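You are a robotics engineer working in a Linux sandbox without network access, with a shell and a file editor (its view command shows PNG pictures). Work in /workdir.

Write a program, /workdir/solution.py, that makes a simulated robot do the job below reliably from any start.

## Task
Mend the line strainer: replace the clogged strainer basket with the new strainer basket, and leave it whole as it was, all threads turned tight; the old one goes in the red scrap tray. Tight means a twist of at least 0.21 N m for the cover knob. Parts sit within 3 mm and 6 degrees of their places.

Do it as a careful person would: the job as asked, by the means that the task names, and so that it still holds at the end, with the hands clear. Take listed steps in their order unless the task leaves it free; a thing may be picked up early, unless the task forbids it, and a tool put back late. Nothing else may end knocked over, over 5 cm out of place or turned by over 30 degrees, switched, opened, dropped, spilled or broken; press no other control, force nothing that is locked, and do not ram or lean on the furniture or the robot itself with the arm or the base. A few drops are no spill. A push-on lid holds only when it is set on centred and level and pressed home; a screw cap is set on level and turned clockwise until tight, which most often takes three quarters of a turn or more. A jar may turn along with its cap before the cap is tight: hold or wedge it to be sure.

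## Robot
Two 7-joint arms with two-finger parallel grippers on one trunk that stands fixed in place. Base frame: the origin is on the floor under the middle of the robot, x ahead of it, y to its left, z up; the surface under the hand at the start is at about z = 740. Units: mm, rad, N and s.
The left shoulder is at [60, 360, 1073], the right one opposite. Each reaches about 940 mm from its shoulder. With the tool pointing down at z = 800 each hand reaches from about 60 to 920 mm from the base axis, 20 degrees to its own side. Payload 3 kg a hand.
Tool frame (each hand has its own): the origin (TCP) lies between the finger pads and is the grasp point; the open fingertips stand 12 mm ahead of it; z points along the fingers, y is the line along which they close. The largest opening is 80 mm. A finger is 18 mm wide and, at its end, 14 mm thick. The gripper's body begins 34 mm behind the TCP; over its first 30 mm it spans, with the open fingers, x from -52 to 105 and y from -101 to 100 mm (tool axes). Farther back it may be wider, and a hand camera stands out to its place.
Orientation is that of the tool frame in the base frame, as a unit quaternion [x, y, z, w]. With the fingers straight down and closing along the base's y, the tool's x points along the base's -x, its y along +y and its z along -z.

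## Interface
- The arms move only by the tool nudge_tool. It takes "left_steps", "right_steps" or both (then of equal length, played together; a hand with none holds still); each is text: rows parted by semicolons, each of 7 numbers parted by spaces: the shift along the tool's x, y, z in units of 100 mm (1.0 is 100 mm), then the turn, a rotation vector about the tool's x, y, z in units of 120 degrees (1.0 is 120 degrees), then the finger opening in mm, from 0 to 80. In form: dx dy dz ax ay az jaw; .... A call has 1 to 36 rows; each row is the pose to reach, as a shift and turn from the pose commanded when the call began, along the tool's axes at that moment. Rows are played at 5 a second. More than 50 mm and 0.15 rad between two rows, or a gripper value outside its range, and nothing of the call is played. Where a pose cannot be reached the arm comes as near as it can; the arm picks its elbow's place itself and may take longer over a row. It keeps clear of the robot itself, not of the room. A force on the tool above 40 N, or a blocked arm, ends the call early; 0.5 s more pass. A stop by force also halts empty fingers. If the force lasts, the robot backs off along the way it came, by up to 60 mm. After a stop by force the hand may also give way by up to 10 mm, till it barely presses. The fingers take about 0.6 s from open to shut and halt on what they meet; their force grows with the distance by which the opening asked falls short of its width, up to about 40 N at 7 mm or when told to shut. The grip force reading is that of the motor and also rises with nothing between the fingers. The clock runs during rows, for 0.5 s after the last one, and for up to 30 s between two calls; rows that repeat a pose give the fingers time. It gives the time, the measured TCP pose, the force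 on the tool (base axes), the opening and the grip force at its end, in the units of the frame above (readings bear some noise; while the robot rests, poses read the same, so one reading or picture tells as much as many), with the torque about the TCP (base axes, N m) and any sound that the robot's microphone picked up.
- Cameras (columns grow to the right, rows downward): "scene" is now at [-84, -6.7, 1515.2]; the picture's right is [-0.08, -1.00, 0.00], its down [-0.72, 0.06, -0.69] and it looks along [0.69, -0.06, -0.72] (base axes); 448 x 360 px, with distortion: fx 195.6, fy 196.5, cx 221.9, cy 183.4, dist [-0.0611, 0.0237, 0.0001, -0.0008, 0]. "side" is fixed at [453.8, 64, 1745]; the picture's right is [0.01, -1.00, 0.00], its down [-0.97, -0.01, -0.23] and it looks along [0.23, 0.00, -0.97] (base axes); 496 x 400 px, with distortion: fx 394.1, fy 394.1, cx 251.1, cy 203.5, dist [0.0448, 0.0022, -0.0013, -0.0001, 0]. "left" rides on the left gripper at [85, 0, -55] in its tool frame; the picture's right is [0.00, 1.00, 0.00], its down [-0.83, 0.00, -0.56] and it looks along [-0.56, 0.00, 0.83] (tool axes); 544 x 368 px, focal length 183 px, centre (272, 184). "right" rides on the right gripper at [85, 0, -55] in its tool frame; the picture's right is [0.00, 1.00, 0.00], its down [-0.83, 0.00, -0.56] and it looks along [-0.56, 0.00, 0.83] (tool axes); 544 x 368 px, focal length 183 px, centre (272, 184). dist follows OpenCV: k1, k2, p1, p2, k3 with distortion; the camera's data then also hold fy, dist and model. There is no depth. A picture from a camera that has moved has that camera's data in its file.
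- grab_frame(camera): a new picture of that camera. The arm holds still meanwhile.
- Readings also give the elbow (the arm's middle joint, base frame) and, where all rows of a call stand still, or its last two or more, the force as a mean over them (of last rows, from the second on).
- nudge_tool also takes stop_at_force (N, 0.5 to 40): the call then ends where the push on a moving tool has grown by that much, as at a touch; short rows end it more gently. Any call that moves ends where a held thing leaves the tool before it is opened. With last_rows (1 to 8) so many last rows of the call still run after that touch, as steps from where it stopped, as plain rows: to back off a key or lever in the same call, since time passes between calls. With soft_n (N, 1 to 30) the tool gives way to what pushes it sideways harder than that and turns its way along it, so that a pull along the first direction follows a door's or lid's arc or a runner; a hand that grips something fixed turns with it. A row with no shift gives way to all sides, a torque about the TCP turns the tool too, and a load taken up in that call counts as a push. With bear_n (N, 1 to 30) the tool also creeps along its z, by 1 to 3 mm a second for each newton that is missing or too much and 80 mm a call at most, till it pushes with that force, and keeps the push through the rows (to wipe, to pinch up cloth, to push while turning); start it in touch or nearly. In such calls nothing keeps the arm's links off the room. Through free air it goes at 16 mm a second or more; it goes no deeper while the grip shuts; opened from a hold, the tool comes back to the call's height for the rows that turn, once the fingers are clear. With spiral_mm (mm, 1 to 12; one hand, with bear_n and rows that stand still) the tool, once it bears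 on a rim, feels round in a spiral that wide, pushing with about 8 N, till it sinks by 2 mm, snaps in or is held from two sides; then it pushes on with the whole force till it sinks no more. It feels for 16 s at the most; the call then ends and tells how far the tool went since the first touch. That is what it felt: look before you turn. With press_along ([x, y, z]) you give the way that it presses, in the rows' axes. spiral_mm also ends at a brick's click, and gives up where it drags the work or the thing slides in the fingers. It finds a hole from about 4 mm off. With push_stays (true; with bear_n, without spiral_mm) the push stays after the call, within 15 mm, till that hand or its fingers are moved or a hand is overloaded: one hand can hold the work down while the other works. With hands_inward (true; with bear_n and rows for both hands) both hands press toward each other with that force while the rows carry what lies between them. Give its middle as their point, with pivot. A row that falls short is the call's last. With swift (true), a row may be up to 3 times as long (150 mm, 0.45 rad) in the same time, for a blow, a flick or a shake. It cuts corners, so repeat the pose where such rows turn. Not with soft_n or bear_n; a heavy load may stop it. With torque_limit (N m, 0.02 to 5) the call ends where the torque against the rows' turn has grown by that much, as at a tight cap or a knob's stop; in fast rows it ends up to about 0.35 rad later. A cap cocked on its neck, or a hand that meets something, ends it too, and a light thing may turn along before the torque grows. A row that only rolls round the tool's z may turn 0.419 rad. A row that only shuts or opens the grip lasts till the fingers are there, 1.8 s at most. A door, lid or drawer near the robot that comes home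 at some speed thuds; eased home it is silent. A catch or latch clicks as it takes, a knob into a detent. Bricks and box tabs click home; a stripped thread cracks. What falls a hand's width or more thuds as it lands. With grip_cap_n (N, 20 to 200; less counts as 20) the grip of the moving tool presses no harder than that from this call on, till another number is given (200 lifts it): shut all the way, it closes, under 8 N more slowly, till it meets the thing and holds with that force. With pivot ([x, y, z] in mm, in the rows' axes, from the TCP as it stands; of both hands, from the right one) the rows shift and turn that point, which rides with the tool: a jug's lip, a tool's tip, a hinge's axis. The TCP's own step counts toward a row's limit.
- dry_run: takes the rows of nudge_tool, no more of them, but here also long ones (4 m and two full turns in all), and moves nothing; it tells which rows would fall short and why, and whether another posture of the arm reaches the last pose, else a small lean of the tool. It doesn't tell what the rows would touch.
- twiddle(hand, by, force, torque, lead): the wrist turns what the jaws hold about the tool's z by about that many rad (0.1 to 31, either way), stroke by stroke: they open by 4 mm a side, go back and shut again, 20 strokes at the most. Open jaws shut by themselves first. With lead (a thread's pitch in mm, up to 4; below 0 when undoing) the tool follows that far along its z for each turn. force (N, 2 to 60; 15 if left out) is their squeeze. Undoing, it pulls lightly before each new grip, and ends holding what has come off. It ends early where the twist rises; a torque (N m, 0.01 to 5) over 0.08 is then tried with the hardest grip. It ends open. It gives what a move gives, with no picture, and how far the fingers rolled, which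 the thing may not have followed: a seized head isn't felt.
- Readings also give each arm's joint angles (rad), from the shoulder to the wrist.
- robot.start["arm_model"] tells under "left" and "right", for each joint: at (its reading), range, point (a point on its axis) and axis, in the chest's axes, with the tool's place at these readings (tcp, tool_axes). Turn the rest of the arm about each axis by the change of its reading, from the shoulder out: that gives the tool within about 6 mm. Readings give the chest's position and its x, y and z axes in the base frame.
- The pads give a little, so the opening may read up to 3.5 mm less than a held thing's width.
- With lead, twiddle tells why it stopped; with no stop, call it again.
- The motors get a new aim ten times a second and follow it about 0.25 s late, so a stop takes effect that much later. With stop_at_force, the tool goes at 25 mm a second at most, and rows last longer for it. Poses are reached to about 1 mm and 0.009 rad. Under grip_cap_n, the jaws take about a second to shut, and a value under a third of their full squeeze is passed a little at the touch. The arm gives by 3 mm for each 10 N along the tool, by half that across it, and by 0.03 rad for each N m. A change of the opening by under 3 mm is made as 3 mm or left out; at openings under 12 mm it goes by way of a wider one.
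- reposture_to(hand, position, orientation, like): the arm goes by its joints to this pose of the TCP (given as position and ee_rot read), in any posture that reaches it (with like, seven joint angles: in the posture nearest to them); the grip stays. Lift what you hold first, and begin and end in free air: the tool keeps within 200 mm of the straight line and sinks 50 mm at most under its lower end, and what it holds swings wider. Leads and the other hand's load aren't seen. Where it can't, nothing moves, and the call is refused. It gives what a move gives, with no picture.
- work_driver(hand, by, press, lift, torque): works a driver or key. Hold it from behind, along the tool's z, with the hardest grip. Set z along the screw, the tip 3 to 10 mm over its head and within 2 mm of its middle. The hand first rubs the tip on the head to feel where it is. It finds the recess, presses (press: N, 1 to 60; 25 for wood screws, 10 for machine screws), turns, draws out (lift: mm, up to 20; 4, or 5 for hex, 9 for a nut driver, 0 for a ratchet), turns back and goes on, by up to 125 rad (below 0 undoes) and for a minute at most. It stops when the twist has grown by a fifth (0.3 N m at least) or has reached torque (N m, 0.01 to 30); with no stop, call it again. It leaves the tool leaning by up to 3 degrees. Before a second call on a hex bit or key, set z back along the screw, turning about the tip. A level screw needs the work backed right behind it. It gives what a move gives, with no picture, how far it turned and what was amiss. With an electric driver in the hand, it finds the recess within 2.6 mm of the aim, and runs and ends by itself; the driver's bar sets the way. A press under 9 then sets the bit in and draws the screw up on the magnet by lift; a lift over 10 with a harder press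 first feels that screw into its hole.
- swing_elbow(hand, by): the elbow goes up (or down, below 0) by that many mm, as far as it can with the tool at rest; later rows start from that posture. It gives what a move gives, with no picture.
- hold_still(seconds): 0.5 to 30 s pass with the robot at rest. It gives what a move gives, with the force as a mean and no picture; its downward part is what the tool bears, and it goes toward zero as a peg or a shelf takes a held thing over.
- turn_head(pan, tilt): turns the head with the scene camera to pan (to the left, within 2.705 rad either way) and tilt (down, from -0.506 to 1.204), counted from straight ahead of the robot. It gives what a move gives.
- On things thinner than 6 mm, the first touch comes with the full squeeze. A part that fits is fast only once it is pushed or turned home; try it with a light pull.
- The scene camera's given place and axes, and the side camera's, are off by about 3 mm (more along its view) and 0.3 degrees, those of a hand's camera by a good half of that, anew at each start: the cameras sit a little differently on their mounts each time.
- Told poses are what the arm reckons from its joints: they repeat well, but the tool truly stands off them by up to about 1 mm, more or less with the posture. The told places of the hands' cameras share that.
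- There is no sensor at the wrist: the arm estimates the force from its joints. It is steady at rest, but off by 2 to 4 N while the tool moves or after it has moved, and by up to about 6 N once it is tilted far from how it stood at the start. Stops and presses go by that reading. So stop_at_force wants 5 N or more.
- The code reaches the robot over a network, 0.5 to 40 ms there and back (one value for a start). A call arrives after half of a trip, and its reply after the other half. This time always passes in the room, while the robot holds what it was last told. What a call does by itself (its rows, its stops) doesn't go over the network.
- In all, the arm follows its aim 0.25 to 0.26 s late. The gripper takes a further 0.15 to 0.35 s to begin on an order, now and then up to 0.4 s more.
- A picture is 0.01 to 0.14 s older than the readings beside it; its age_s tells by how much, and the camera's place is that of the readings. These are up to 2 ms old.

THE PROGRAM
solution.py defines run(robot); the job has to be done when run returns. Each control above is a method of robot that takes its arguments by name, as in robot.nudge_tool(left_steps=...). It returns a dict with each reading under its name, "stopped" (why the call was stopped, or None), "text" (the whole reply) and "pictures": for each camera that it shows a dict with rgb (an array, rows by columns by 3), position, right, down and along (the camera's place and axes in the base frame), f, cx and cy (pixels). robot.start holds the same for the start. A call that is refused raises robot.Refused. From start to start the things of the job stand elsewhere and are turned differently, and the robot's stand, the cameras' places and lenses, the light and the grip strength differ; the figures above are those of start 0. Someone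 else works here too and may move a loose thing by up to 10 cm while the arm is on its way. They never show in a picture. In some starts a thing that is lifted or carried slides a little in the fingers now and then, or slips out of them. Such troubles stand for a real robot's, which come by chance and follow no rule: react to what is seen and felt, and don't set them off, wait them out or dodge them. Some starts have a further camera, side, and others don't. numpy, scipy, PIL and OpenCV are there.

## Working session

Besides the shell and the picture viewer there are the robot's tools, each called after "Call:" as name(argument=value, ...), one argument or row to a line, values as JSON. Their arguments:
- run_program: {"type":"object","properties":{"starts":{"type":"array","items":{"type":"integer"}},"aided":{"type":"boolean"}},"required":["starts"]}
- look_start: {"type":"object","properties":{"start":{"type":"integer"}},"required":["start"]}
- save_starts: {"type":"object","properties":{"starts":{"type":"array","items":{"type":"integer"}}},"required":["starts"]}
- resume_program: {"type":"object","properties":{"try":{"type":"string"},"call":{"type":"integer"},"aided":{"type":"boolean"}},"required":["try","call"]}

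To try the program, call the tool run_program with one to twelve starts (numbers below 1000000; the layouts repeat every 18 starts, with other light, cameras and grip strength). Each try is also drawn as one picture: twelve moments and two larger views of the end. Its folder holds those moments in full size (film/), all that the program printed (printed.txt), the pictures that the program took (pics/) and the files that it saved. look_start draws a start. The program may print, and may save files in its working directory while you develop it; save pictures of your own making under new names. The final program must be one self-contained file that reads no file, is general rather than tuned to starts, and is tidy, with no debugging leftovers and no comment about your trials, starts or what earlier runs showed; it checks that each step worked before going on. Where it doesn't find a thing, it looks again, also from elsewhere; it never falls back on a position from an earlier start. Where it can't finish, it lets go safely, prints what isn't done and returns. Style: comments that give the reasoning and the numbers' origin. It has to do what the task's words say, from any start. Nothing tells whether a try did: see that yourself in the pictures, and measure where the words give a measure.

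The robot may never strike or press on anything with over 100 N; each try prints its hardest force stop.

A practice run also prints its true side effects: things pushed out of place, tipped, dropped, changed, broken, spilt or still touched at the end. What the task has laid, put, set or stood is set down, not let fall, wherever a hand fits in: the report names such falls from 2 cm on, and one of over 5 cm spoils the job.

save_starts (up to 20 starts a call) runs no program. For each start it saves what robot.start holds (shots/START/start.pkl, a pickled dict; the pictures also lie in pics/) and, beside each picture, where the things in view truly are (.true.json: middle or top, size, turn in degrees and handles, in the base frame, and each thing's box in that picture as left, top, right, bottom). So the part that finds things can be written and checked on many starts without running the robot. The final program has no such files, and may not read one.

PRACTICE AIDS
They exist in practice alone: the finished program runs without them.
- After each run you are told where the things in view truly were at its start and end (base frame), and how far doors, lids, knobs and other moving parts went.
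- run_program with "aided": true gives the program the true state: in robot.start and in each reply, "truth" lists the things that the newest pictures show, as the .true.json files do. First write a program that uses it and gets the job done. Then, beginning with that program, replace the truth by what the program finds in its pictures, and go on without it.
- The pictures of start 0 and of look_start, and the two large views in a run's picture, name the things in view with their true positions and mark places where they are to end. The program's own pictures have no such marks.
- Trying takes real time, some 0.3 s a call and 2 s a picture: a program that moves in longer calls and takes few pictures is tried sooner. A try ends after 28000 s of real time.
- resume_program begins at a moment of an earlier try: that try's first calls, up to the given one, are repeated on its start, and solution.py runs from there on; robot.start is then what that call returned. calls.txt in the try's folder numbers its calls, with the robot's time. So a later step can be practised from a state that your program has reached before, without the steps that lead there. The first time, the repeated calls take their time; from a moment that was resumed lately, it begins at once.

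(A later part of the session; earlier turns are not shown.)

```bash
cd /workdir && ls && cat mk.sh && wc -l dev/p*.py && cat dev/p3_parts.py
```

```text
__pycache__
dev
dev_bak1
dev_bak2
dev_bak3
dev_old
lg.sh
lg2.sh
mk.sh
mont.py
pics
pk.py
runs
shots
solution.py
start0
up.py
v
vk.py
#!/bin/bash
cd /workdir; cat dev/p0_head.py dev/p1_shape.py dev/p2_view.py dev/p3_parts.py dev/p4_arm.py dev/p5_job.py > solution.py
for h in "$@"; do cat dev/$h.py >> solution.py; done
python3 -m pyflakes solution.py 2>/dev/null; python3 -m py_compile solution.py; wc -l solution.py
   74 dev/p0_head.py
  123 dev/p1_shape.py
  277 dev/p2_view.py
  196 dev/p3_parts.py
  210 dev/p4_arm.py
  728 dev/p5_job.py
    9 dev/pusht.py
 1617 total


# ---------------------------------------------------------------------------
# The parts (mm; measured in hand-camera pictures; z counts from each part's foot)
# ---------------------------------------------------------------------------

STUD = 57.9          # the studs stand this far either way along the housing's x
COVER_SEAT = 96.0    # where the cover lies on the housing
KNOB_SEAT = 103.0    # where a tight knob bears on the cover
BASKET_SEAT = 22.0   # where a basket stands in the housing
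THREAD = 6.0         # a knob rises this far before it is free, at 1 mm a turn
TRAY_FLOOR = 4.0
SURE = 0.5           # from close by a right fit finds 0.55 to 0.95 of the edges, a wrong one under 0.45
LIKELY = 0.4         # from afar, enough to go and have a closer look


def housing_shape():
    solids = [(box((-74, 74), (-53.8, 53.8), (0, 11)), BLUE, 3),    # foot plate
              (lathe((29, 11), (29, 91.5), n=16), None, 0),          # body
              (box((-78, 78), (-13, 13), (20, 80)), None, 0)]        # pipes
    for end in (1, -1):                                              # lugs and their studs
        solids += [(box((27 * end, 70.2 * end), (-11.2, 11.2), (86, 95)), EITHER, 3),
                   (lathe((2.8, 95), (2.8, 117.5), x=STUD * end, n=12), EITHER, 2)]
    seal = [(ring(28, COVER_SEAT), RED, 2), (ring(24.7, COVER_SEAT), BLUE, 2)]
    return Shape(solids, seal, [lathe((29, 91.5), (28, COVER_SEAT), n=16)])


def cover_shape():
    plate = np.vstack([ring(r, z, x=x) for r, x in ((29.1, 0), (12.9, STUD), (12.9, -STUD)) for z in (0, 7)])
    holes = [(ring(3.35, z, x=x, n=16), DARK, 1) for x in (STUD, -STUD) for z in (0, 7)]
    return Shape([(plate, EITHER, 2), (lathe((16.7, 7), (16.7, 27)), EITHER, 2),
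                  (lathe((17.3, 27), (17.3, 29.9), (12.95, 33.9)), EITHER, 2)],
                 [(ring(12.95, 33.9), EITHER, 2)] + holes)


def knob_shape():
    return Shape([(lathe((15.1, 6.1), (16.4, 7.1), (16.4, 15.7), (15.5, 17.4)), DARK, 2),
                  (lathe((8.5, 0), (8.5, 6.1)), None, 0)],
                 [(ring(8.5, 0), LIGHT, 2)])   # the brass hub's face


def basket_shape():
    return Shape([(lathe((20.2, 0), (21.1, 1.2), (21.1, 70.6), (20.2, 71.8)), EITHER, 2),
                  (lathe((7, 76.7), (7, 96.5), (4.8, 99.4)), EITHER, 2)],
                 [(ring(17.65, 71.8), DARK, 2)])


def tray_shape():
    outline = np.vstack([ring(r, z, x=x, y=y, n=12) for x in (-63, 63) for y in (-53, 53) for r, z in ((7.5, 0), (12, 29))])
    walls = [box((66 * s, 70 * s), (-58, 58), (0, 29)) for s in (1, -1)]
    walls += [box((-68, 68), (56 * s, 60 * s), (0, 29)) for s in (1, -1)]
    floor = box((-68, 68), (-58, 58), (0, TRAY_FLOOR))
    return Shape([(corners, None, 0) for corners in walls + [floor]], [(outline, RED, 3)])


def leaflet_shape():
    """The instructions stand on the table like a tent, their light face toward the robot."""
    tent = np.vstack([box((-210, 210), (-96.5, 96.5), (0,)), box((-210, 210), (0,), (265,))])
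    return Shape([(tent, None, 0)], [(tent[tent[:, 1] >= 0] + [0, 1, 0], LIGHT, 3)])


def joined(*placed):
    """One shape made of several (shape, shift) pairs."""
    return Shape(*([(corners + shift, kind, spacing) for shape, shift in placed
                    for corners, kind, spacing in getattr(shape, which)] for which in ("solids", "marks")))


class Room:
    """What a thing rides on when it stands by itself."""
    pose = Pose([0, 0, 0])


# A part is taken at this height, where it is round and so wide, with the fingers opened
# to `jaw` and their grasp point `short` of its axis (the pads reach 11 mm beyond that point).
Grip = collections.namedtuple("Grip", "height width jaw short", defaults=[0])

# The first of each list keeps the fingertips 3 mm or more over what the part stands on;
# the others are for a part that has fallen over.
COVER_GRIPS = [Grip(26, 33.8, 48)]
KNOB_GRIPS = [Grip(height, 31, 40, short) for height, short in ((15, 0), (18, 0), (13, 6), (5, 0), (0, 0))]
BASKET_GRIPS = ([Grip(91, 13.4, 34), Grip(98, 13.4, 24)]                       # by the stem
                + [Grip(height, 42.2, 52) for height in (50, 64, 36, 22, 8)])   # by the body


class Part:
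    """A thing of the job. It rides on a `base` (the room, another part or a hand) at the
    pose `local`, which is None while it is lost. It can come to rest at these `tilts` (degrees
    about its x), and from up to `steady` degrees it settles on its foot. `grip` is that one
    of its `grips` by which it was last taken."""

    def __init__(self, name, shape, is_round=False, tilts=(0,), steady=0, grips=()):
        self.name, self.shape, self.is_round = name, shape, is_round
        self.tilts, self.steady, self.grips, self.grip = tilts, steady, grips, next(iter(grips), None)
        self.base, self.local, self.last_seen = Room, None, None
        self.sure, self.doubted = SURE, None

    @property
    def pose(self):
        return None if self.local is None or self.base.pose is None else self.base.pose @ self.local

    @pose.setter
    def pose(self, pose):
        self.local = self.base.pose.inverse() @ pose

    def lose(self):
        self.base, self.local, self.last_seen = Room, None, self.pose or self.last_seen

    def laid(self, axes):
        """The part with these axes, its lowest point at the height 0 and its middle over the origin."""
        return Pose(-(axes @ self.shape.middle) * FLAT - UP * (self.shape.points @ axes[2]).min(), axes)

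    def rest(self, tilt, yaw):
        return self.laid(turn(UP * yaw) @ turn([math.radians(tilt), 0, 0]))

    def rests(self):
        """All ways to rest that look different, 10 degrees apart."""
        counts = {tilt: 36 if tilt % 180 else 1 if self.is_round else 18 for tilt in self.tilts}
        return [self.rest(tilt, math.radians(10 * k)) for tilt in self.tilts for k in range(counts[tilt])]

    def leanings(self, yaw):
        """Ways to be propped up, some 12 degrees apart. What is caught as it falls hasn't spun far."""
        tilts = np.radians(np.arange(12, 130 if self.is_round else 70, 12))
        axes = np.vstack([ring(tilt, 0, n=round(30 * math.sin(tilt))) for tilt in tilts])
        spins = [0] if self.is_round else np.radians(np.arange(-30, 31, 10))
        return [self.laid(turn(axis) @ turn(UP * (yaw + spin))) for axis in axes for spin in spins]

    def refine(self, pose, views, reach):
        """Fit the part from a pose that is up to `reach` pixels off. One view can't tell
        height from distance, so the height is then kept; two also show a thing that is propped up."""
        reaches = (reach, 0.6 * reach, 3, 2, 1.5, 1.5)
        stereo = len(views) > 1 and bool(self.grips)

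        def at_its_tilt(start):
            yaw = 0 if self.is_round and start.tilt < 0.01 else 0.1
            return fit(self.shape, start, views, (5, 5, 2 * stereo, 0, 0, yaw), reaches)

        matches = [at_its_tilt(pose)]
        if stereo:
            matches.append(fit(self.shape, pose, views, (5, 5, 5, 0.2, 0.2, 0.2), (1.5 * reach, reach) + reaches))
            loose, top = matches[-1].pose, UP * self.shape.high[2] * 0.7
            if loose.tilt < 0.35:
                matches.append(at_its_tilt(standing(loose(top) - top, loose.yaw)))
        # A tilt lets any shape meet a few more edges, so it has to be clearly better to be believed.
        for match in matches:
            resting = min(abs(match.pose.tilt - math.radians(tilt)) for tilt in self.tilts) < 0.01
            match.merit -= match.found * (0.08 * (match.pose.tilt > 0.01) + 0.12 * (not resting))
        return max(matches, key=lambda match: match.merit)

    def best(self, leads, views, footing, guesses=()):
        """The best match that starts from the leads of a scan or from a guess."""
        def promise(lead):
            return -evidence(self.shape, lead[0], views, lead[1])

        # The scan minds neither what hides a pose nor whether something else is there.
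        leads = [(pose, blur) for _, pose, blur in sorted(leads, key=lambda lead: -lead[0])[:300]
                 if footing.firm.lift(pose(self.shape.skin)) < 16][:120]
        starts = sorted(((pose, 2) for pose in guesses), key=promise)[:3]
        # One spot full of edges mustn't use up all fits: three at the most start within 20 mm.
        middles = []
        for pose, blur in sorted(leads, key=promise):
            middle = pose(self.shape.middle)
            if len(middles) < 15 and sum(length(middle - other) < 20 for other in middles) < 3:
                middles.append(middle)
                starts.append((pose, blur))
        matches = [self.refine(pose, views, 2 + 2 * blur) for pose, blur in starts]
        # A round part that lies looks much alike end for end, so the best fits are also tried that way.
        flip = Pose(2 * self.shape.bodies[0].mean(0), turn([math.pi, 0, 0]))
        matches += [self.refine(match.pose @ flip, views, 4) for match in sorted(matches, key=lambda m: -m.merit)[:3]
                    if self.is_round and match.pose.tilt > 1]
        # A fit that ends in mid-air, or inside something, has followed other edges.
        sound = [match for match in matches if footing.bearing.lift(match.pose(self.shape.skin)) > -8
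                 and footing.firm.lift(match.pose(self.shape.skin)) < 16
                 or any(length(match.pose.p - pose.p) < 6 for pose in guesses)]
        return max(sound, key=lambda match: match.merit, default=Match(None))

    def search(self, views, footing, centre, radius, guesses=()):
        """The best match among the guesses and all ways to rest within `radius` of `centre`."""
        rests, half = self.rests(), max(20.0, self.shape.size / 4)
        count = int(radius / half / 2 + 0.5)
        steps = np.arange(-count, count + 1) * 2 * half
        # A thing that is carried counts only within reach, and may have come down on top of another one.
        leads = [lead for tile in box(steps, steps, (TABLE,)) + centre * FLAT
                 if NEAREST < tile[0] < (FARTHEST if self.grips else math.inf)
                 for lead in scan(self.shape, rests, views, tile, half, footing if self.grips else None)[:3]]
        return self.best(leads, views, footing, guesses)

    def search_propped(self, views, footing, fell):
        """The best match among the ways to lean on something near the pose from which it fell."""
        tile = fell(self.shape.middle) * FLAT + UP * TABLE
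        if footing.bearing.lift(tile + box(*[np.arange(-100, 101, 4)] * 2, (0,))) < 1:
            return Match(None)
        return self.best(scan(self.shape, self.leanings(fell.yaw), views, tile, 65, footing), views, footing)

    def admits(self, grasp, jaw):
        """Whether the open hand can slide along its fingers into this pose (the part's frame)."""
        return self.shape.free_share(grasp(-UP * 1e5), grasp(hand_skin(jaw)), 1.0).min() == 1
```

```bash
cd /workdir && sed -n 1,420p dev/p5_job.py
```

```text
# ---------------------------------------------------------------------------
# Looking about and getting about
# ---------------------------------------------------------------------------

FEWEST = 30     # edge samples that a match needs; a knob has 60 in a picture from close by
BERTH = 12.0    # mm kept from everything on the way, and HEADROOM more over it:
HEADROOM = 10.0   # a load can slide about 18 mm in the fingers before it falls
CLOSE = 2.5     # mm kept from everything where the hand grips or lets go
OVERVIEW = TABLE + 250   # from this height a hand's camera sees some 700 mm of the table


class Bench:
    """The arms and the things, and how to find the things and move among them."""

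    def __init__(self, robot):
        self.robot, self.readings = robot, dict(robot.start)
        self.arms = [Arm(robot, self.readings, name) for name in ("left", "right")]
        self.active, self.overviews = None, []
        self.housing = Part("housing", housing_shape())
        self.tray = Part("scrap tray", tray_shape())
        self.leaflet = Part("leaflet", leaflet_shape())
        # The tilts besides 0, 90 and 180 are those at which a part lies on two of its rims.
        self.cover = Part("cover", cover_shape(), False, (0, 116, 180), 40, COVER_GRIPS)
        self.knobs = [Part("knob", knob_shape(), True, (0, 43, 90, 180), 20, KNOB_GRIPS) for _ in range(2)]
        self.old, self.new = (Part(f"{age} basket", basket_shape(), True, (0, 90), 20, BASKET_GRIPS)
                              for age in ("clogged", "new"))
        self.parts = [self.housing, self.tray, self.leaflet, self.cover, *self.knobs, self.old, self.new]
        # Where the parts go in the housing; a knob first rests on the start of its thread.
        self.studs = [standing([x, 0, KNOB_SEAT + THREAD]) for x in (STUD, -STUD)]
        self.seats = {self.cover: [standing(UP * COVER_SEAT)], self.old: [standing(UP * BASKET_SEAT)],
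                      self.new: [standing(UP * BASKET_SEAT)], self.knobs[0]: self.studs, self.knobs[1]: self.studs}

    def ground(self, margin, without=None):
        return Ground([(part.shape, part.pose) for part in self.parts if part is not without and part.pose], margin)

    def footing(self):
        """Nothing rests on the leaflet's steep face, and a part that falls may knock loose ones away."""
        firm = [part for part in self.parts if part.pose and not (part.grips and part.base is Room)]
        return Footing(self.ground(0, self.leaflet), Ground([(part.shape, part.pose) for part in firm], 0))

    def above(self, arm, pose):
        """This pose of the hand, raised until hand and load pass over everything."""
        return pose.moved(UP * max(0.0, self.ground(BERTH, arm.load).lift(arm.skin(pose)) + HEADROOM))

    def travel(self, arm, goal, within=1.5, jaw=None):
        """Up, across and down. A load is kept as low as the things on the way allow, so that
        it doesn't fall far if it slips. The other arm is put out of the way first."""
        if self.active is not arm:
            self.active, = (other for other in self.arms if other is not arm)
            self.park(self.active)
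            self.active = arm
        if jaw is not None:
            arm.open(jaw)
        self.fly(arm, goal, within)

    @staticmethod
    def home(arm):
        """In front of its own shoulder and high up, where the other arm doesn't come."""
        return arm.at(np.r_[arm.shoulder[:2] + [390, 70 * arm.side], OVERVIEW + 10])

    def park(self, arm):
        if length(arm.pose.p - self.home(arm).p) > 10:
            self.fly(arm, self.home(arm), within=10)

    def fly(self, arm, goal, within):
        ground = self.ground(BERTH, arm.load)
        path = paced([arm.state(arm.pose), arm.state(goal)], 8)
        need = np.array([state[2] + ground.lift(arm.skin(arm.pose_of(state))) + HEADROOM for state in path])
        need[[0, -1]] = np.maximum(need[[0, -1]], path[[0, -1], 2])
        heights = np.minimum(np.maximum.accumulate(need), np.maximum.accumulate(need[::-1])[::-1])
        if arm.load is None:
            heights[:] = heights.max()
        by = [np.r_[path[k, :2], heights[i:i + 2].max(), path[k, 3:]] for i in range(len(path) - 1) for k in (i, i + 1)]
        arm.go(goal, by, 35 if arm.load is None else 20, within)

    def look(self, arm):
        picture = self.robot.grab_frame(camera=arm.name)["pictures"][arm.name]
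        return View(picture, arm.pose.p, float(arm.read("grip_width")), arm.mount, self.parts)

    def look_from_other_side(self, arm):
        turned = (self.above(arm, arm.pose.spun(angle)) for angle in (math.pi, 2.2, -2.2, 1.2, -1.2))
        self.travel(arm, next(filter(arm.reaches, turned), arm.pose), within=4)
        return self.look(arm)

    def hover(self, point, roll=0.0):
        """Bring a hand over the point, or as near to it as one reaches."""
        arms = [arm for arm in self.arms if arm.load is not None] or self.arms
        for back in range(0, 500, 20):
            for arm in sorted(arms, key=lambda a: length(point - a.shoulder) - 80 * (a is self.active)):
                home = self.home(arm).p
                pose = self.above(arm, arm.at(point + unit((home - point) * FLAT) * back, roll * -arm.side))
                if arm.reaches(pose):
                    self.travel(arm, pose, within=4)
                    if arm.load is None:
                        arm.open(80)   # which gives a free view between the fingers
                    return arm
        raise Trouble("no arm gets there to look")

    def accept(self, part, match):
        """Take a sure match for the part's pose. Over one of its seats it rides on the housing."""
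        if match.share < part.sure or match.found < FEWEST:
            part.doubted = match
            return False
        # If a doubted match proves right, the part is harder to see in this light than thought.
        if part.doubted and part.doubted.pose and length(part.doubted.pose.p - match.pose.p) < 2:
            part.sure = np.clip(0.85 * part.doubted.share, 0.3, part.sure)
        mounted = self.housing.pose and match.pose.tilt < 0.1 and any(
            length((self.housing.pose(seat.p) - match.pose.p) * FLAT) < 4 for seat in self.seats.get(part, ()))
        part.base, part.doubted = self.housing if mounted else Room, None
        part.pose = match.pose
        return True

    def settle(self, part, views):
        """Fit a part that should be about where it is thought to be; else it counts as lost."""
        sought, pose = self.as_seen(part), part.pose
        part.lose()
        leads = scan(sought.shape, [pose.moved(-pose.p)], views, pose.p, 10)
        matches = [sought.refine(start, views, 6) for start in [pose] + [lead[1] for lead in leads]]
        return self.accept(part, max(matches, key=lambda match: match.merit))

    def examine(self, part, arm, thorough=False):
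        """Look at a part from close above it; tells whether it is there."""
        views = [self.look(arm)]
        if thorough or part.pose.tilt > 0.05:
            views.append(self.look_from_other_side(arm))
        if part.base is self.housing and not self.settle(self.housing, views):
            return False
        return self.settle(part, views)

    def viewpoints(self, part):
        """(place to look from, roll, radius to search): round where the part was, then all over."""
        if part.last_seen is not None:
            for roll, radius in ((0, 140), (2.6, 140), (-1.6, 260)):
                yield part.last_seen.p, roll, radius
        for x, y in ((480, 0), (750, 0), (700, 350), (700, -350), (450, 400), (450, -400)):
            for roll in (0, 2.6):
                yield np.array([x, y, 0]), roll, 450

    def find(self, part):
        """Look for a lost part from one place after another, and make sure of it from close by."""
        sought, last, guesses, views = self.as_seen(part), part.last_seen, [], []
        footing, fell = self.footing(), part.grips and last is not None
        if fell:
            # It may have sunk straight down, or back into the housing, perhaps not all the way.
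            guesses = [last.moved(UP * footing.bearing.lift(last(part.shape.skin)))]
            guesses += [self.housing.pose @ seat.moved(UP * rise) for seat in self.seats[part] for rise in range(-6, 78, 3)]
        for point, roll, radius in self.viewpoints(part):
            views.append(self.look(self.hover(point * FLAT + UP * OVERVIEW, roll)))
            if len(views) < 2:
                continue
            matches = [sought.search(views[-3:], footing, point, radius, guesses)]
            if fell and radius < 200 and matches[0].share < 0.75:
                matches.append(sought.search_propped(views[-3:], footing, last))
            match = max(matches, key=lambda m: m.merit)
            if match.share >= LIKELY and match.found >= FEWEST and self.confirm(part, match.pose, footing, guesses):
                return
        raise Trouble(f"the {part.name} is nowhere to be seen")

    def confirm(self, part, pose, footing, guesses):
        """Look from two sides, 90 mm over it, at what seems to be the lost part."""
        sought, last, middle = self.as_seen(part), part.last_seen, pose(part.shape.middle)
        arm = self.hover(middle * FLAT + UP * (pose(sought.shape.points)[:, 2].max() + 90))
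        views = [self.look(arm), self.look_from_other_side(arm)]
        matches = sought.refine(pose, views, 10), sought.search(views, footing, middle, 0, guesses)
        match = max(matches, key=lambda m: m.merit)
        # Nothing tells the two ends of a part apart, so it is taken to have turned least.
        if last is not None and match.pose.R[:, 0] @ last.R[:, 0] < 0:
            match.pose = match.pose.spun(math.pi)
        return self.accept(part, match)

    def as_seen(self, part):
        """The housing shows together with what is mounted on it."""
        if part is not self.housing:
            return part
        riders = [(other.shape, other.local.p) for other in self.parts if other.base is part]
        return Part(part.name, joined((part.shape, 0), *riders))

    def know(self, *parts):
        for part in parts:
            if part.pose is None:
                self.find(part if part.local is None else part.base)

    def spot(self, part, sought, views, least=SURE):
        """Look all over the table for a thing that stands upright; tells whether it was found."""
        middle = sum(view.eye(UP * 400) for view in self.overviews) / 2
        match = sought.search(views, self.footing(), middle, 450)
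        if match.share >= least and match.found >= 40:
            part.pose = standing(match.pose.p * FLAT + UP * TABLE, match.pose.yaw)
        return part.pose is not None

    def survey(self):
        """Find the things in the first pictures of the two hands, or else look about for them."""
        for arm in self.arms:
            view = View(self.robot.start["pictures"][arm.name], arm.pose.p, arm.jaw, MOUNT, self.parts)
            for _ in range(3):
                mount, agreement = calibrate([view])
                if agreement > 0.7:
                    arm.mount = mount
                    break
                view = self.look(arm)
            view.set_mount(arm.mount)
            self.overviews.append(view)
        for part in (self.cover, self.old):
            part.base, part.local = self.housing, self.seats[part][0]
        for knob, stud in zip(self.knobs, self.studs):
            knob.base, knob.local = self.housing, stud.moved(-UP * THREAD)
        self.spot(self.tray, self.tray, self.overviews)
        self.spot(self.housing, self.as_seen(self.housing), self.overviews)
        # The leaflet is only in the way, so the job can do without one. The fingers and
        # the arms hide much of it, so it takes all cameras, and perhaps the arms parked.
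        head = HeadView(self.robot.start["pictures"]["scene"], self.parts)
        if not self.spot(self.leaflet, self.leaflet, [head, *self.overviews], LIKELY):
            for arm in self.arms:
                self.park(arm)
            head = HeadView(self.robot.grab_frame(camera="scene")["pictures"]["scene"], self.parts)
            self.spot(self.leaflet, self.leaflet, [head, *self.overviews, *map(self.look, self.arms)], LIKELY)
        self.spot(self.new, Part(self.new.name, self.new.shape, True), self.overviews)
        self.know(self.housing, self.tray, self.new)


# ---------------------------------------------------------------------------
# Carrying a part
# ---------------------------------------------------------------------------

ACROSS = np.array([[0.0, 1, 0], [1, 0, 0], [0, 0, -1]])   # fingers down a part's z, closing along its x
SPINS = np.radians(np.arange(0, 360, 15))
SHUT = 2.0       # the opening for a push: fingers that press on each other would count as holding something
MOST_LEAN = 62   # degrees; leaning more, the hand's body is lower than its fingers
TRIES = 10

Plan = collections.namedtuple("Plan", "arm grip grasp base seat")   # grasp: in the part's frame; seat: in the base's


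class Planner:
    """Works out the least awkward way to move a part from where it is now."""

    def __init__(self, bench, part):
        self.bench, self.part, self.ground = bench, part, bench.ground(CLOSE, part)
        self.options, self.takings = [], {}
        for slant in np.radians(np.arange(-180, 180, 5)):
            for spin in SPINS:
                axes = turn(UP * spin) @ turn([slant, 0, 0]) @ ACROSS
                hand = Pose(part.pose.p, part.pose.R @ axes)
                if self.hangs(hand, MOST_LEAN):
                    for rank, grip in enumerate(part.grips):
                        grasp = Pose(UP * grip.height - axes[:, 2] * grip.short, axes)
                        self.options.append((4 * length(tilt_of(hand)) + rank, rank, spin, grasp))
        self.options.sort(key=lambda option: option[0])

    @staticmethod
    def hangs(hand, most_lean):
        """The fingers have to close about level, so that the part hangs between them."""
        return abs(hand.R[2, 1]) < 0.25 and -hand.R[2, 2] > math.cos(math.radians(most_lean))

    def strain(self, arm, hand, jaw):
        """How awkward this pose of the hand is; infinite where the hand has no room, or where the
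        arm doesn't reach it or the place 130 mm over it that a basket needs to clear the housing."""
        wrist, allowed = arm.wrist(hand)
        if not (allowed and all(self.ground.lift(arm.skin(pose, jaw)) <= 0 for pose in (hand, drawn_back(hand)))
                and arm.reaches(hand.moved(UP * 130)) and arm.reaches(drawn_back(hand))):
            return math.inf
        return 4 * length(tilt_of(hand)) + 0.4 * abs(arm.roll_of(hand)) + length(wrist - arm.shoulder) / 700

    def taking(self, arm, grip, grasp):
        if (arm, grasp) not in self.takings:
            cost = 0.2 * (arm is not self.bench.active) + self.strain(arm, self.part.pose @ grasp, grip.jaw)
            self.takings[arm, grasp] = cost if cost < math.inf and self.part.admits(grasp, grip.jaw) else math.inf
        return self.takings[arm, grasp]

    def carry(self, base, seats, most_lean=MOST_LEAN):
        """How to take the part and to put it on one of the seats, or None."""
        best, least = None, math.inf
        for bound, rank, spin, grasp in self.options:
            grip = self.part.grips[rank]
            for arm in self.bench.arms if bound < least and self.hangs(self.part.pose @ grasp, most_lean) else ():
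                cost = rank + self.taking(arm, grip, grasp)
                for seat in seats if cost < least else ():
                    seat = seat.spun(-spin) if self.part.is_round else seat
                    hand = base.pose @ seat @ grasp
                    if self.hangs(hand, most_lean) and cost + 4 * length(tilt_of(hand)) + 0.4 * abs(arm.roll_of(hand)) < least:
                        total = cost + self.strain(arm, hand, grip.jaw)
                        if total < least:
                            best, least = Plan(arm, grip, grasp, base, seat), total
        return best

    def trouble_at(self, p):
        """How far a place is from being handy: 200 mm from the housing's middle leave room for the
        hand's width, and up to 760 mm from a shoulder the hand reaches the table at any roll."""
        reach = min(length((p - arm.shoulder) * FLAT) for arm in self.bench.arms)
        return max(0, 200 - length((p - self.bench.housing.pose.p) * FLAT)) + 2 * max(0, reach - 760)

    def push(self):
        """How to push the part to a handier place with the shut fingers: the arm, and the hand's first
        and last pose; or None. Along or across its axis a round thing goes about the way that it is pushed."""
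        pose, shape = self.part.pose, self.part.shape
        middle, bare, full = pose(shape.middle), self.bench.ground(0, self.part), self.bench.ground(CLOSE + 2)
        ahead = unit(np.cross(UP, pose.R[:, 2]) if pose.tilt > 0.3 else pose.R[:, 0] * FLAT)
        steps, strokes = np.arange(0, 101, 4)[:, None], []
        for way in (turn(UP * math.pi / 2 * k) @ ahead for k in range(4)):
            lifts = bare.lifts(pose(shape.skin), steps * way)
            strokes += [(way, far) for far in (32, 64, 100) if lifts[:far // 4 + 1].max() < max(lifts[0], 0) + 5]
        leans = np.vstack([ring(lean, 0, n=12 if lean else 1) for lean in np.radians([0, 12, 24, 36])])
        for way, far in sorted(strokes, key=lambda stroke: self.trouble_at(middle + stroke[0] * stroke[1])):
            for axes in (turn(lean) @ turn(UP * spin) @ DOWN for lean in leans for spin in SPINS):
                hand = Pose(middle - 9 * axes[:, 2], axes)   # the fingertips 2 mm under the part's middle
                for arm in (arm for arm in self.bench.arms if arm.reaches(hand)):
                    skin = arm.skin(hand, SHUT)
                    behind = steps[full.lifts(skin, -steps * way) <= 0, 0]
                    if len(behind) and self.ground.lifts(skin, (steps[steps[:, 0] <= far] - behind[0]) * way).max() <= 0:
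                        ends = hand.moved(-behind[0] * way), hand.moved((far - behind[0]) * way)
                        if all(arm.reaches(end.moved(UP * rise)) for end in ends for rise in (0, 100)):
                            return arm, *ends
        return None


class Carrier(Bench):
    """Takes a part from where it is to where it belongs, whatever happens on the way."""

    def way(self, end):
        """A basket's way from the housing to this place. One that falls on the housing topples the way
        that it was going or coming, and behind the housing no hand would reach it. So it
        rises and sinks at the housing's near corner, and goes the rest of the way low."""
        housing = self.housing.pose.p
        corner = housing + [-100, math.copysign(150, end[1] - housing[1]), 0]
        return np.array([housing, corner, end] if end[0] > housing[0] - 60 else [housing, end])

    def spots(self, part, gap, toward):
        """Places on the robot's side of the housing with `gap` mm of bare table all round
        the part, off the ways that the baskets take; those nearest to `toward` come first."""
        housing = self.housing.pose.p
        taken = [other.pose(other.shape.skin) for other in self.parts if other is not part and other.pose]
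        ways = [self.way(end.pose.p) for end in (self.tray, self.new) if end is not part and end.pose]
        taken += [np.linspace(way[:-1], way[1:], 20).reshape(-1, 3) for way in ways]
        tree = cKDTree(np.vstack(taken)[:, :2])
        foot = standing([0, 0, 0], self.housing.pose.yaw)(part.shape.points * FLAT)
        places = box(np.arange(-240, 1, 20), np.arange(-440, 441, 20), (0,)) + housing * FLAT + UP * TABLE
        room = np.array([tree.query((foot + p)[:, :2])[0].min() for p in places])

        def bare(p):
            corners = p + ring(part.shape.size / 2 + gap / 2, 0, n=12)
            return any(view.shows(corners, part.shape).all() and view.clutter(corners) < 20 for view in self.overviews)

        return sorted(places[room >= min(gap, room.max())], key=lambda p: length(p - toward) + 100 * (not bare(p)))

    def route(self, part, base, seat):
        """The next carry toward the seat (with none: toward a free spot on the table). A part that
        lies is first set on its foot: a hand that takes it leaning one way and puts it down leaning
        the other way turns it by up to 90 degrees. Failing that, it is laid out more handily."""
        if seat is None:
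            yaw = part.pose.yaw if part.pose.tilt < 0.3 else self.housing.pose.yaw
            seat = standing(self.spots(part, 45, part.pose.p)[0], yaw)
        seats = [seat.spun(spin) for spin in SPINS] if part.is_round else [seat]
        if base is self.tray and part.pose.tilt > 0.6:   # scrap may lie
            seats += [part.rest(tilt, yaw).moved(seat.p) for tilt in (90, -90) for yaw in (0, math.pi)]
        planner = Planner(self, part)
        plan = planner.carry(base, seats, most_lean=38)
        if plan is not None:
            return plan
        # Best is a spot near the seat; else one that both hands reach, for the other one to go on from.
        groups = [self.spots(part, gap, (base.pose @ seat).p) for gap in (70, 110, 150, 45)]
        shared = [[p for p in group if all(arm.reaches(arm.at(p)) for arm in self.arms)] for group in groups]
        onward = [group[0] for group in groups[:3] + shared if group]
        # Half way out, in front of its shoulder, a hand leans most freely.
        handy = [self.spots(part, 110, arm.shoulder + [520, -40 * arm.side, 0])[0] for arm in self.arms]
        for tilt in [*range(0, part.steady + 1, 10)] + [t + more for t in part.tilts if 80 < t < 180 for more in (0, 10)]:
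            for spot in onward + handy if tilt <= part.steady else handy:
                # Its x lies along the arm, for a hand leans far to the sides, but not toward the arm's reach.
                ahead = min(self.arms, key=lambda arm: length(spot - arm.shoulder)).bearing(spot)
                yaws = ahead + (SPINS if tilt <= part.steady else np.array([0, math.pi]))
                plan = planner.carry(Room, [part.rest(t, yaw).moved(spot) for t in {tilt, -tilt} for yaw in yaws])
                if plan is not None:
                    return plan
        return None

    def nudge(self, part):
        """Push a part that no hand can take where it lies; afterwards it has to be looked for."""
        push = Planner(self, part).push()
        if push is not None:
            arm, start, end = push
            self.travel(arm, self.above(arm, start), jaw=SHUT)
            if not arm.blocked(start):
                arm.feel(end)
            arm.go(arm.pose.moved(unit(start.p - end.p) * 4), within=4)
        part.lose()

    def take(self, part, base, seat):
        """Go over the part, see where it is by now, grip it and draw it out of where it sits."""
        for _ in range(4):
            self.know(self.housing, part, base)
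            plan = self.route(part, base, seat)
            if plan is None:
                self.nudge(part)
                raise Trouble(f"no hand could take the {part.name} where it lay")
            arm, hand = plan.arm, part.pose @ plan.grasp
            self.travel(arm, self.above(arm, drawn_back(hand)), jaw=plan.grip.jaw)
            if self.examine(part, arm) and length((part.pose @ plan.grasp).p - hand.p) < 5:
                break
        else:
            raise Trouble(f"the {part.name} isn't where it was seen")
        self.reach_down(arm, part.pose @ plan.grasp)
        arm.shut_on(part, plan.grip)
        # Closing, the fingers bring the part to their middle and square it between the pads.
        local = arm.pose.inverse() @ part.pose
        pinch, axis = local(plan.grasp.p), local.R[:, 2]
        square = turn(np.cross(axis, unit(axis * [1, 0, 1])))
        depth = self.ground(CLOSE, part).lift(part.pose(part.shape.skin))
        part.base, arm.load = arm, part
        part.local = Pose(pinch * [1, 0, 1], square) @ local.moved(-pinch)
        # The cover weighs 3.5 N and a basket rubs; a knob that is still fast mustn't tip the housing.
        if arm.feel(arm.pose.moved(UP * (depth + 10)), TOUCH if part in self.knobs else 2 * TOUCH, step=5):
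            raise Trouble(f"the {part.name} doesn't come free")
        return plan

    def reach_down(self, arm, hand):
        """Straight down, and the last of the way along the fingers."""
        self.travel(arm, self.above(arm, drawn_back(hand)), within=1.2)
        if not arm.blocked(hand, by=[arm.state(drawn_back(hand))]):
            arm.go(hand)
```

```bash
cd /workdir && sed -n 420,730p dev/p5_job.py
```

```text
            arm.go(hand)
        elif length(arm.pose.p - hand.p) > 4:   # nearer than that, the pads still get hold
            raise Trouble("the fingers met something on their way down")

    def check_grip(self, arm, view):
        """See how the load sits in the fingers: it may have slid down, swung or twisted."""
        part, pose = arm.load, arm.load.pose
        start = max((pose.moved(-UP * slide) for slide in range(-4, 21)), key=lambda q: evidence(part.shape, q, [view]))
        closing = unit(view.tool.R[:, 1] * FLAT)
        frame = Pose(view.tool.p, np.column_stack([np.cross(closing, UP), closing, UP]))
        for freedom, reaches in (((0.3, 0.2, 3, 0.005, 0.05, 0.05), (4, 3, 2, 1.5, 1.5)),
                                 ((3, 1, 5, 0.03, 0.3, 0.2), (14, 14, 10, 7, 5, 3, 2, 1.5))):
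            match = fit(part.shape, start, [view], np.multiply(freedom, [1, 1, 1, 1, 1, not part.is_round]), reaches, frame)
            if match.share >= SURE:
                part.pose = view.held[part] = match.pose
                return
        raise Trouble(f"the {part.name} can't be made out in the fingers")

    def put(self, arm, base, seat):
        """Carry the load over its seat, see where both are, and lower it by feel until it bears."""
        part = arm.load

        def hand(rise=0.0):
            return (base.pose @ seat @ part.local.inverse()).moved(UP * rise)

        def gap():
            return arm.pose.p[2] - hand().p[2]

        for _ in range(4):
            self.know(base)
            aim = hand()
            self.travel(arm, self.above(arm, aim), within=2.5)
            view = self.look(arm)
            self.check_grip(arm, view)
            if base is not Room and (not self.settle(base, [view]) or length((hand().p - aim.p) * FLAT) > 6):
                continue
            depth = self.ground(CLOSE, part).lift((base.pose @ seat)(part.shape.skin))
            met = arm.feel(hand(depth + 1), step=5)
            if not met:
                if base is self.housing:
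                    arm.go(hand(depth + 1), within=0.9)
                met = arm.feel(hand(-8), step=3)
            if gap() > 3:   # it may have slid on the way down
                self.check_grip(arm, self.look(arm))
            if gap() > 6 and base is self.housing and length((arm.pose.p - hand().p) * FLAT) < 2:
                arm.play([STILL] * 3, bear_n=8, spiral_mm=3)
                met = arm.feel(arm.pose.moved(-UP * (gap() + 8)), step=3)
            # The last 6 mm of a stud hold a knob a little; let go, it sinks by itself.
            if met and gap() <= 6:
                return self.let_go(arm, base, seat)
            arm.feel(arm.pose.moved(UP * max(10, depth + 10 - gap())), 2 * TOUCH, step=5)
        raise Trouble(f"the {part.name} doesn't go into its place")

    def let_go(self, arm, base, seat):
        part = arm.load
        arm.open(part.grip.jaw)
        part.base, part.local = base, seat
        back = drawn_back(arm.pose)
        arm.go(self.above(arm, back), [arm.state(back)], step=15, within=4)

    def recover(self, arm):
        """After a mishap: set down what is held, open the hand and raise it."""
        part = arm.load
        if part is not None:
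            try:
                if self.ground(0, part).lift(part.pose(part.shape.skin)) < -3:   # it hangs free
                    spot = self.spots(part, 45, part.pose.p)[0]
                    self.put(arm, Room, part.laid(part.pose.R).moved(spot))
            except Trouble as trouble:
                print("While setting it aside:", trouble)
            if arm.load is not None:
                arm.feel(arm.pose.moved(UP * (TABLE - arm.pose.p[2])))
                arm.open(part.grip.jaw)
            part.lose()
        elif arm.jaw == 0 and arm.width > 3:
            arm.open(min(80, arm.width + 8))
        if arm.cramped:
            arm.unwind(self.home(arm))
        else:
            arm.go(arm.pose.moved(UP * max(20, OVERVIEW - 60 - arm.pose.p[2])), step=15, within=15)
        self.readings.update(self.robot.hold_still(seconds=2))   # what has fallen comes to rest

    def retry(self, step, *arguments):
        """Do a step until it tells that it has worked."""
        mishap = False
        for _ in range(TRIES):
            try:
                if mishap and self.active is not None:
                    self.recover(self.active)
                mishap = False
                if step(*arguments):
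                    return
            except Trouble as trouble:
                print("Trying again:", trouble)
                mishap = True
        raise Trouble(f"it didn't work in {TRIES} tries")

    def round_the_corner(self, plan):
        """Take a basket that enters or leaves the housing to where its way bends, if it does."""
        arm, foot = plan.arm, plan.arm.load.pose.p
        near, far = sorted((foot, plan.base.pose(plan.seat.p)), key=lambda p: length((p - self.housing.pose.p) * FLAT))
        for corner in self.way(far)[1:-1] if length((near - self.housing.pose.p) * FLAT) < 10 else ():
            # A hand that leans outward for a far place may have to lean sideways at a near one.
            hands = (self.above(arm, standing(corner, yaw) @ arm.pose.moved(-foot)) for yaw in (0, -0.5, 0.5, -1.1, 1.1))
            self.travel(arm, next(filter(arm.reaches, hands), arm.pose), within=5)

    def carry(self, part, base=Room, seat=None):
        """One carry toward the seat; tells whether the part is then seen to be there."""
        plan = self.take(part, base, seat)
        if part in (self.old, self.new):
            self.round_the_corner(plan)
        self.put(plan.arm, plan.base, plan.seat)
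        if plan.base is Room and plan.seat.tilt > 0.05:
            part.lose()   # left to settle or to roll; it has to be looked for afresh
            return False
        if plan.base is not base or not self.examine(part, plan.arm):
            return False
        if base is not self.housing:
            return base is Room or self.in_tray(part)
        if self.sits(part, seat):
            part.local = plan.seat   # which holds it more closely than one picture tells
            return True
        return False

    def sits(self, part, seat):
        """The task allows 3 mm and 6 degrees; the seats leave the parts less play than that."""
        if part.base is not self.housing or part.pose.tilt > 0.05:
            return False
        off = part.local.p - seat.p
        return length(off * FLAT) < 2.5 and off[2] < 2.5

    def in_tray(self, part):
        corners = self.tray.pose.local(part.pose(part.shape.points))
        return (abs(corners[:, :2]) < [70, 60]).all() and corners[:, 2].min() < TRAY_FLOOR + 4


# ---------------------------------------------------------------------------
# The job
# ---------------------------------------------------------------------------

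TURN_GRIP = Grip(13.7, 31, 39)   # deep enough to pass on 0.5 N m, with the fingertips 1.7 mm over the cover
TIGHT = 0.21       # N m, from the task
SHOVE = 10.0       # N; a sound stroke meets up to 8 from the side, and at 10 the housing begins to slide

Stroke = collections.namedtuple("Stroke", "angle resisted pushed")


class Job(Carrier):
    def grasp_knob(self, knob):
        """Centre an open hand on a knob that sits on its stud; gives the arm."""
        for _ in range(4):
            self.know(knob)
            thought = knob.pose.p
            # Changing hands takes time, so the one at work goes on if it reaches well.
            arm = min(self.arms, key=lambda a: length(thought - a.shoulder)
                      - 40 * (a is self.active and a.reaches(a.at(thought + UP * 100))))
            self.travel(arm, self.above(arm, arm.at(thought + UP * TURN_GRIP.height)), within=2.5, jaw=TURN_GRIP.jaw)
            if self.examine(knob, arm, thorough=True) and length(knob.pose.p - thought) < 8:
                hand = arm.at(knob.pose.p + UP * TURN_GRIP.height, arm.roll_of(arm.pose))
                arm.go(hand.moved(UP * (arm.pose.p[2] - hand.p[2])))
                if arm.blocked(hand.moved(UP * 3)):
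                    raise Trouble("the fingers met something on their way down")
                return arm
        raise Trouble("the knob isn't where it was seen")

    def regrip(self, arm, knob, roll):
        """Open a little, roll back 7 mm higher (else the fingers graze the cover's boss) and shut again.
        Gives the torque readings meanwhile: they show the reading's zero, which is up to 0.15 N m off."""
        arm.open(TURN_GRIP.jaw)
        zeros = [arm.read("torque")[2]]
        arm.spin(roll - arm.roll_of(arm.pose), rest=1, rise=7)
        arm.go(arm.at(knob.pose.p + UP * TURN_GRIP.height, roll))
        zeros.append(arm.read("torque")[2])
        arm.shut_on(knob, TURN_GRIP)
        return zeros + [arm.read("torque")[2]]

    def stroke(self, arm, knob, to, **how):
        """Turn the gripped knob until the hand has this roll. Gives the angle, and whether a rising
        twist or a push from the side stopped it. A knob that pushes is walking out between the
        fingers and would take the housing along; the hand then has to be centred on it anew."""
        before = arm.roll_of(arm.pose)
        stopped = arm.spin(to - before, **how) or ""
        if arm.width < TURN_GRIP.width - 6:
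            raise Trouble("the knob slipped out of the fingers")
        angle = arm.roll_of(arm.pose) - before
        height = np.clip(knob.local.p[2] + angle / (2 * math.pi), KNOB_SEAT, KNOB_SEAT + THREAD)
        knob.local = standing(knob.local.p * FLAT + UP * height)
        return Stroke(abs(angle), "torque" in stopped, bool(stopped) and "torque" not in stopped)

    def height_after(self, arm, knob):
        """Let go of the knob and see from two sides how high it stands over its seat (to 1.5 mm)."""
        arm.open(TURN_GRIP.jaw)
        arm.go(self.above(arm, arm.pose), step=15, within=4)
        if not self.examine(knob, arm, thorough=True):
            raise Trouble("the knob can't be made out")
        return knob.pose.p[2] - TABLE - KNOB_SEAT

    def unscrew(self, knob):
        """Turn the knob by what is left of its thread and a third of a turn more. Its height tells
        that only roughly: all, half or none. The pull that follows shows whether it was enough."""
        arm = self.grasp_knob(knob)
        turns = THREAD / 2 * np.clip(round(2 * (KNOB_SEAT + THREAD - knob.local.p[2]) / THREAD), 0, 2)
        left = (turns + 1 / 3) * 2 * math.pi
        for _ in range(16):
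            self.regrip(arm, knob, arm.rolls[0])
            stroke = self.stroke(arm, knob, min(arm.rolls[1], arm.rolls[0] + left), stop_at_force=SHOVE)
            left -= stroke.angle
            if left < 0.4:
                break
            if stroke.pushed:
                arm = self.grasp_knob(knob)
        return self.height_after(arm, knob) > THREAD / 2

    def twist(self, arm, knob, zero):
        """Turn on in small steps and read the torque. The reading wanders by 0.09 N m within a few
        steps, so when four of them are that much over what is asked, nine more follow: they add
        0.2 N m, or end with the fingers slipping at about 0.5, which the thread bears. Gives the
        mean of all thirteen if it is enough; None also if the knob is free or the wrist at its end."""
        def step():
            self.stroke(arm, knob, arm.roll_of(arm.pose) - 0.04, rest=1)
            return arm.read("torque")[2] - zero

        torques = []
        while len(torques) < 20 and arm.roll_of(arm.pose) > arm.rolls[0] + 0.05:
            torques.append(step())
            if len(torques) >= 4 and np.mean(torques[-4:]) > TIGHT + 0.09:
                if arm.roll_of(arm.pose) < arm.rolls[0] + 0.4:
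                    self.regrip(arm, knob, arm.rolls[1])
                mean = np.mean(torques[-4:] + [step() for _ in range(9)])
                return mean if mean > TIGHT + 0.04 else None
            if len(torques) >= 5 and np.mean(torques[-5:]) < 0.05:
                break
        return None

    def tighten(self, knob):
        """Screw the knob down, slowly for the last turn, until the twist rises and is measured."""
        arm, torque, zeros = self.grasp_knob(knob), None, []
        for _ in range(16):
            zeros += self.regrip(arm, knob, arm.rolls[1])
            near = knob.local.p[2] < KNOB_SEAT + 1.8
            torque = self.twist(arm, knob, np.mean(zeros)) if near else None
            if not torque:
                # A torque limit under 0.25 N m is set off by the noise alone.
                stroke = self.stroke(arm, knob, arm.rolls[0], step=0.16 if near else 0.4,
                                     torque_limit=0.3, stop_at_force=SHOVE)
                if stroke.pushed:
                    arm, zeros = self.grasp_knob(knob), []
                elif stroke.resisted:
                    torque = self.twist(arm, knob, np.mean(zeros))
            if torque:
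                break
        if self.height_after(arm, knob) > THREAD / 2:   # the thread hasn't caught, or has caught askew
            self.retry(self.take_off, knob)
            return False
        if torque:
            print(f"A knob is tight at {torque:.2f} N m.")
        return bool(torque)

    def take_off(self, knob):
        self.know(knob)
        if knob.base is self.housing and not self.unscrew(knob):
            return False
        return self.carry(knob)

    def fasten(self, knob, stud):
        self.know(knob)
        return (self.sits(knob, stud) or self.carry(knob, self.housing, stud)) and self.tighten(knob)

    def scrap_is_in_tray(self):
        """A last look, since somebody else works here too."""
        views = [self.look(self.hover(self.old.pose.p * FLAT + UP * (OVERVIEW - 60)))] if self.old.pose else []
        if views and self.settle(self.tray, views) and self.settle(self.old, views) and self.in_tray(self.old):
            return True
        return self.carry(self.old, self.tray, standing(UP * TRAY_FLOOR))

    def steps(self):
        housing, (first, second) = self.housing, self.knobs
        return [("take off the first knob", self.take_off, first),
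                ("take off the second knob", self.take_off, second),
                ("take off the cover", self.carry, self.cover),
                ("put the clogged basket in the scrap tray", self.carry, self.old, self.tray, standing(UP * TRAY_FLOOR)),
                ("put the new basket in the housing", self.carry, self.new, housing, self.seats[self.new][0]),
                ("put the cover back", self.carry, self.cover, housing, self.seats[self.cover][0]),
                ("screw the second knob tight", self.fasten, second, self.studs[1]),
                ("screw the first knob tight", self.fasten, first, self.studs[0]),
                ("see that the clogged basket is still in the tray", self.scrap_is_in_tray)]

    def clear_hands(self):
        for arm in self.arms:
            try:
                if arm.load is not None or arm.jaw == 0 or arm.cramped:
                    self.active = arm
                    self.recover(arm)
                self.park(arm)
            except Trouble as trouble:
                print(f"The {arm.name} hand may not be clear:", trouble)


def run(robot):
    job = Job(robot)
    left = job.steps()
    try:
        job.survey()
        while left:
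            job.retry(*left[0][1:])
            print("Done:", left.pop(0)[0])
    except Trouble as trouble:
        print(f"Giving up: {trouble}. Not done: " + "; ".join(step[0] for step in left) + ".")
    job.clear_hands()
```

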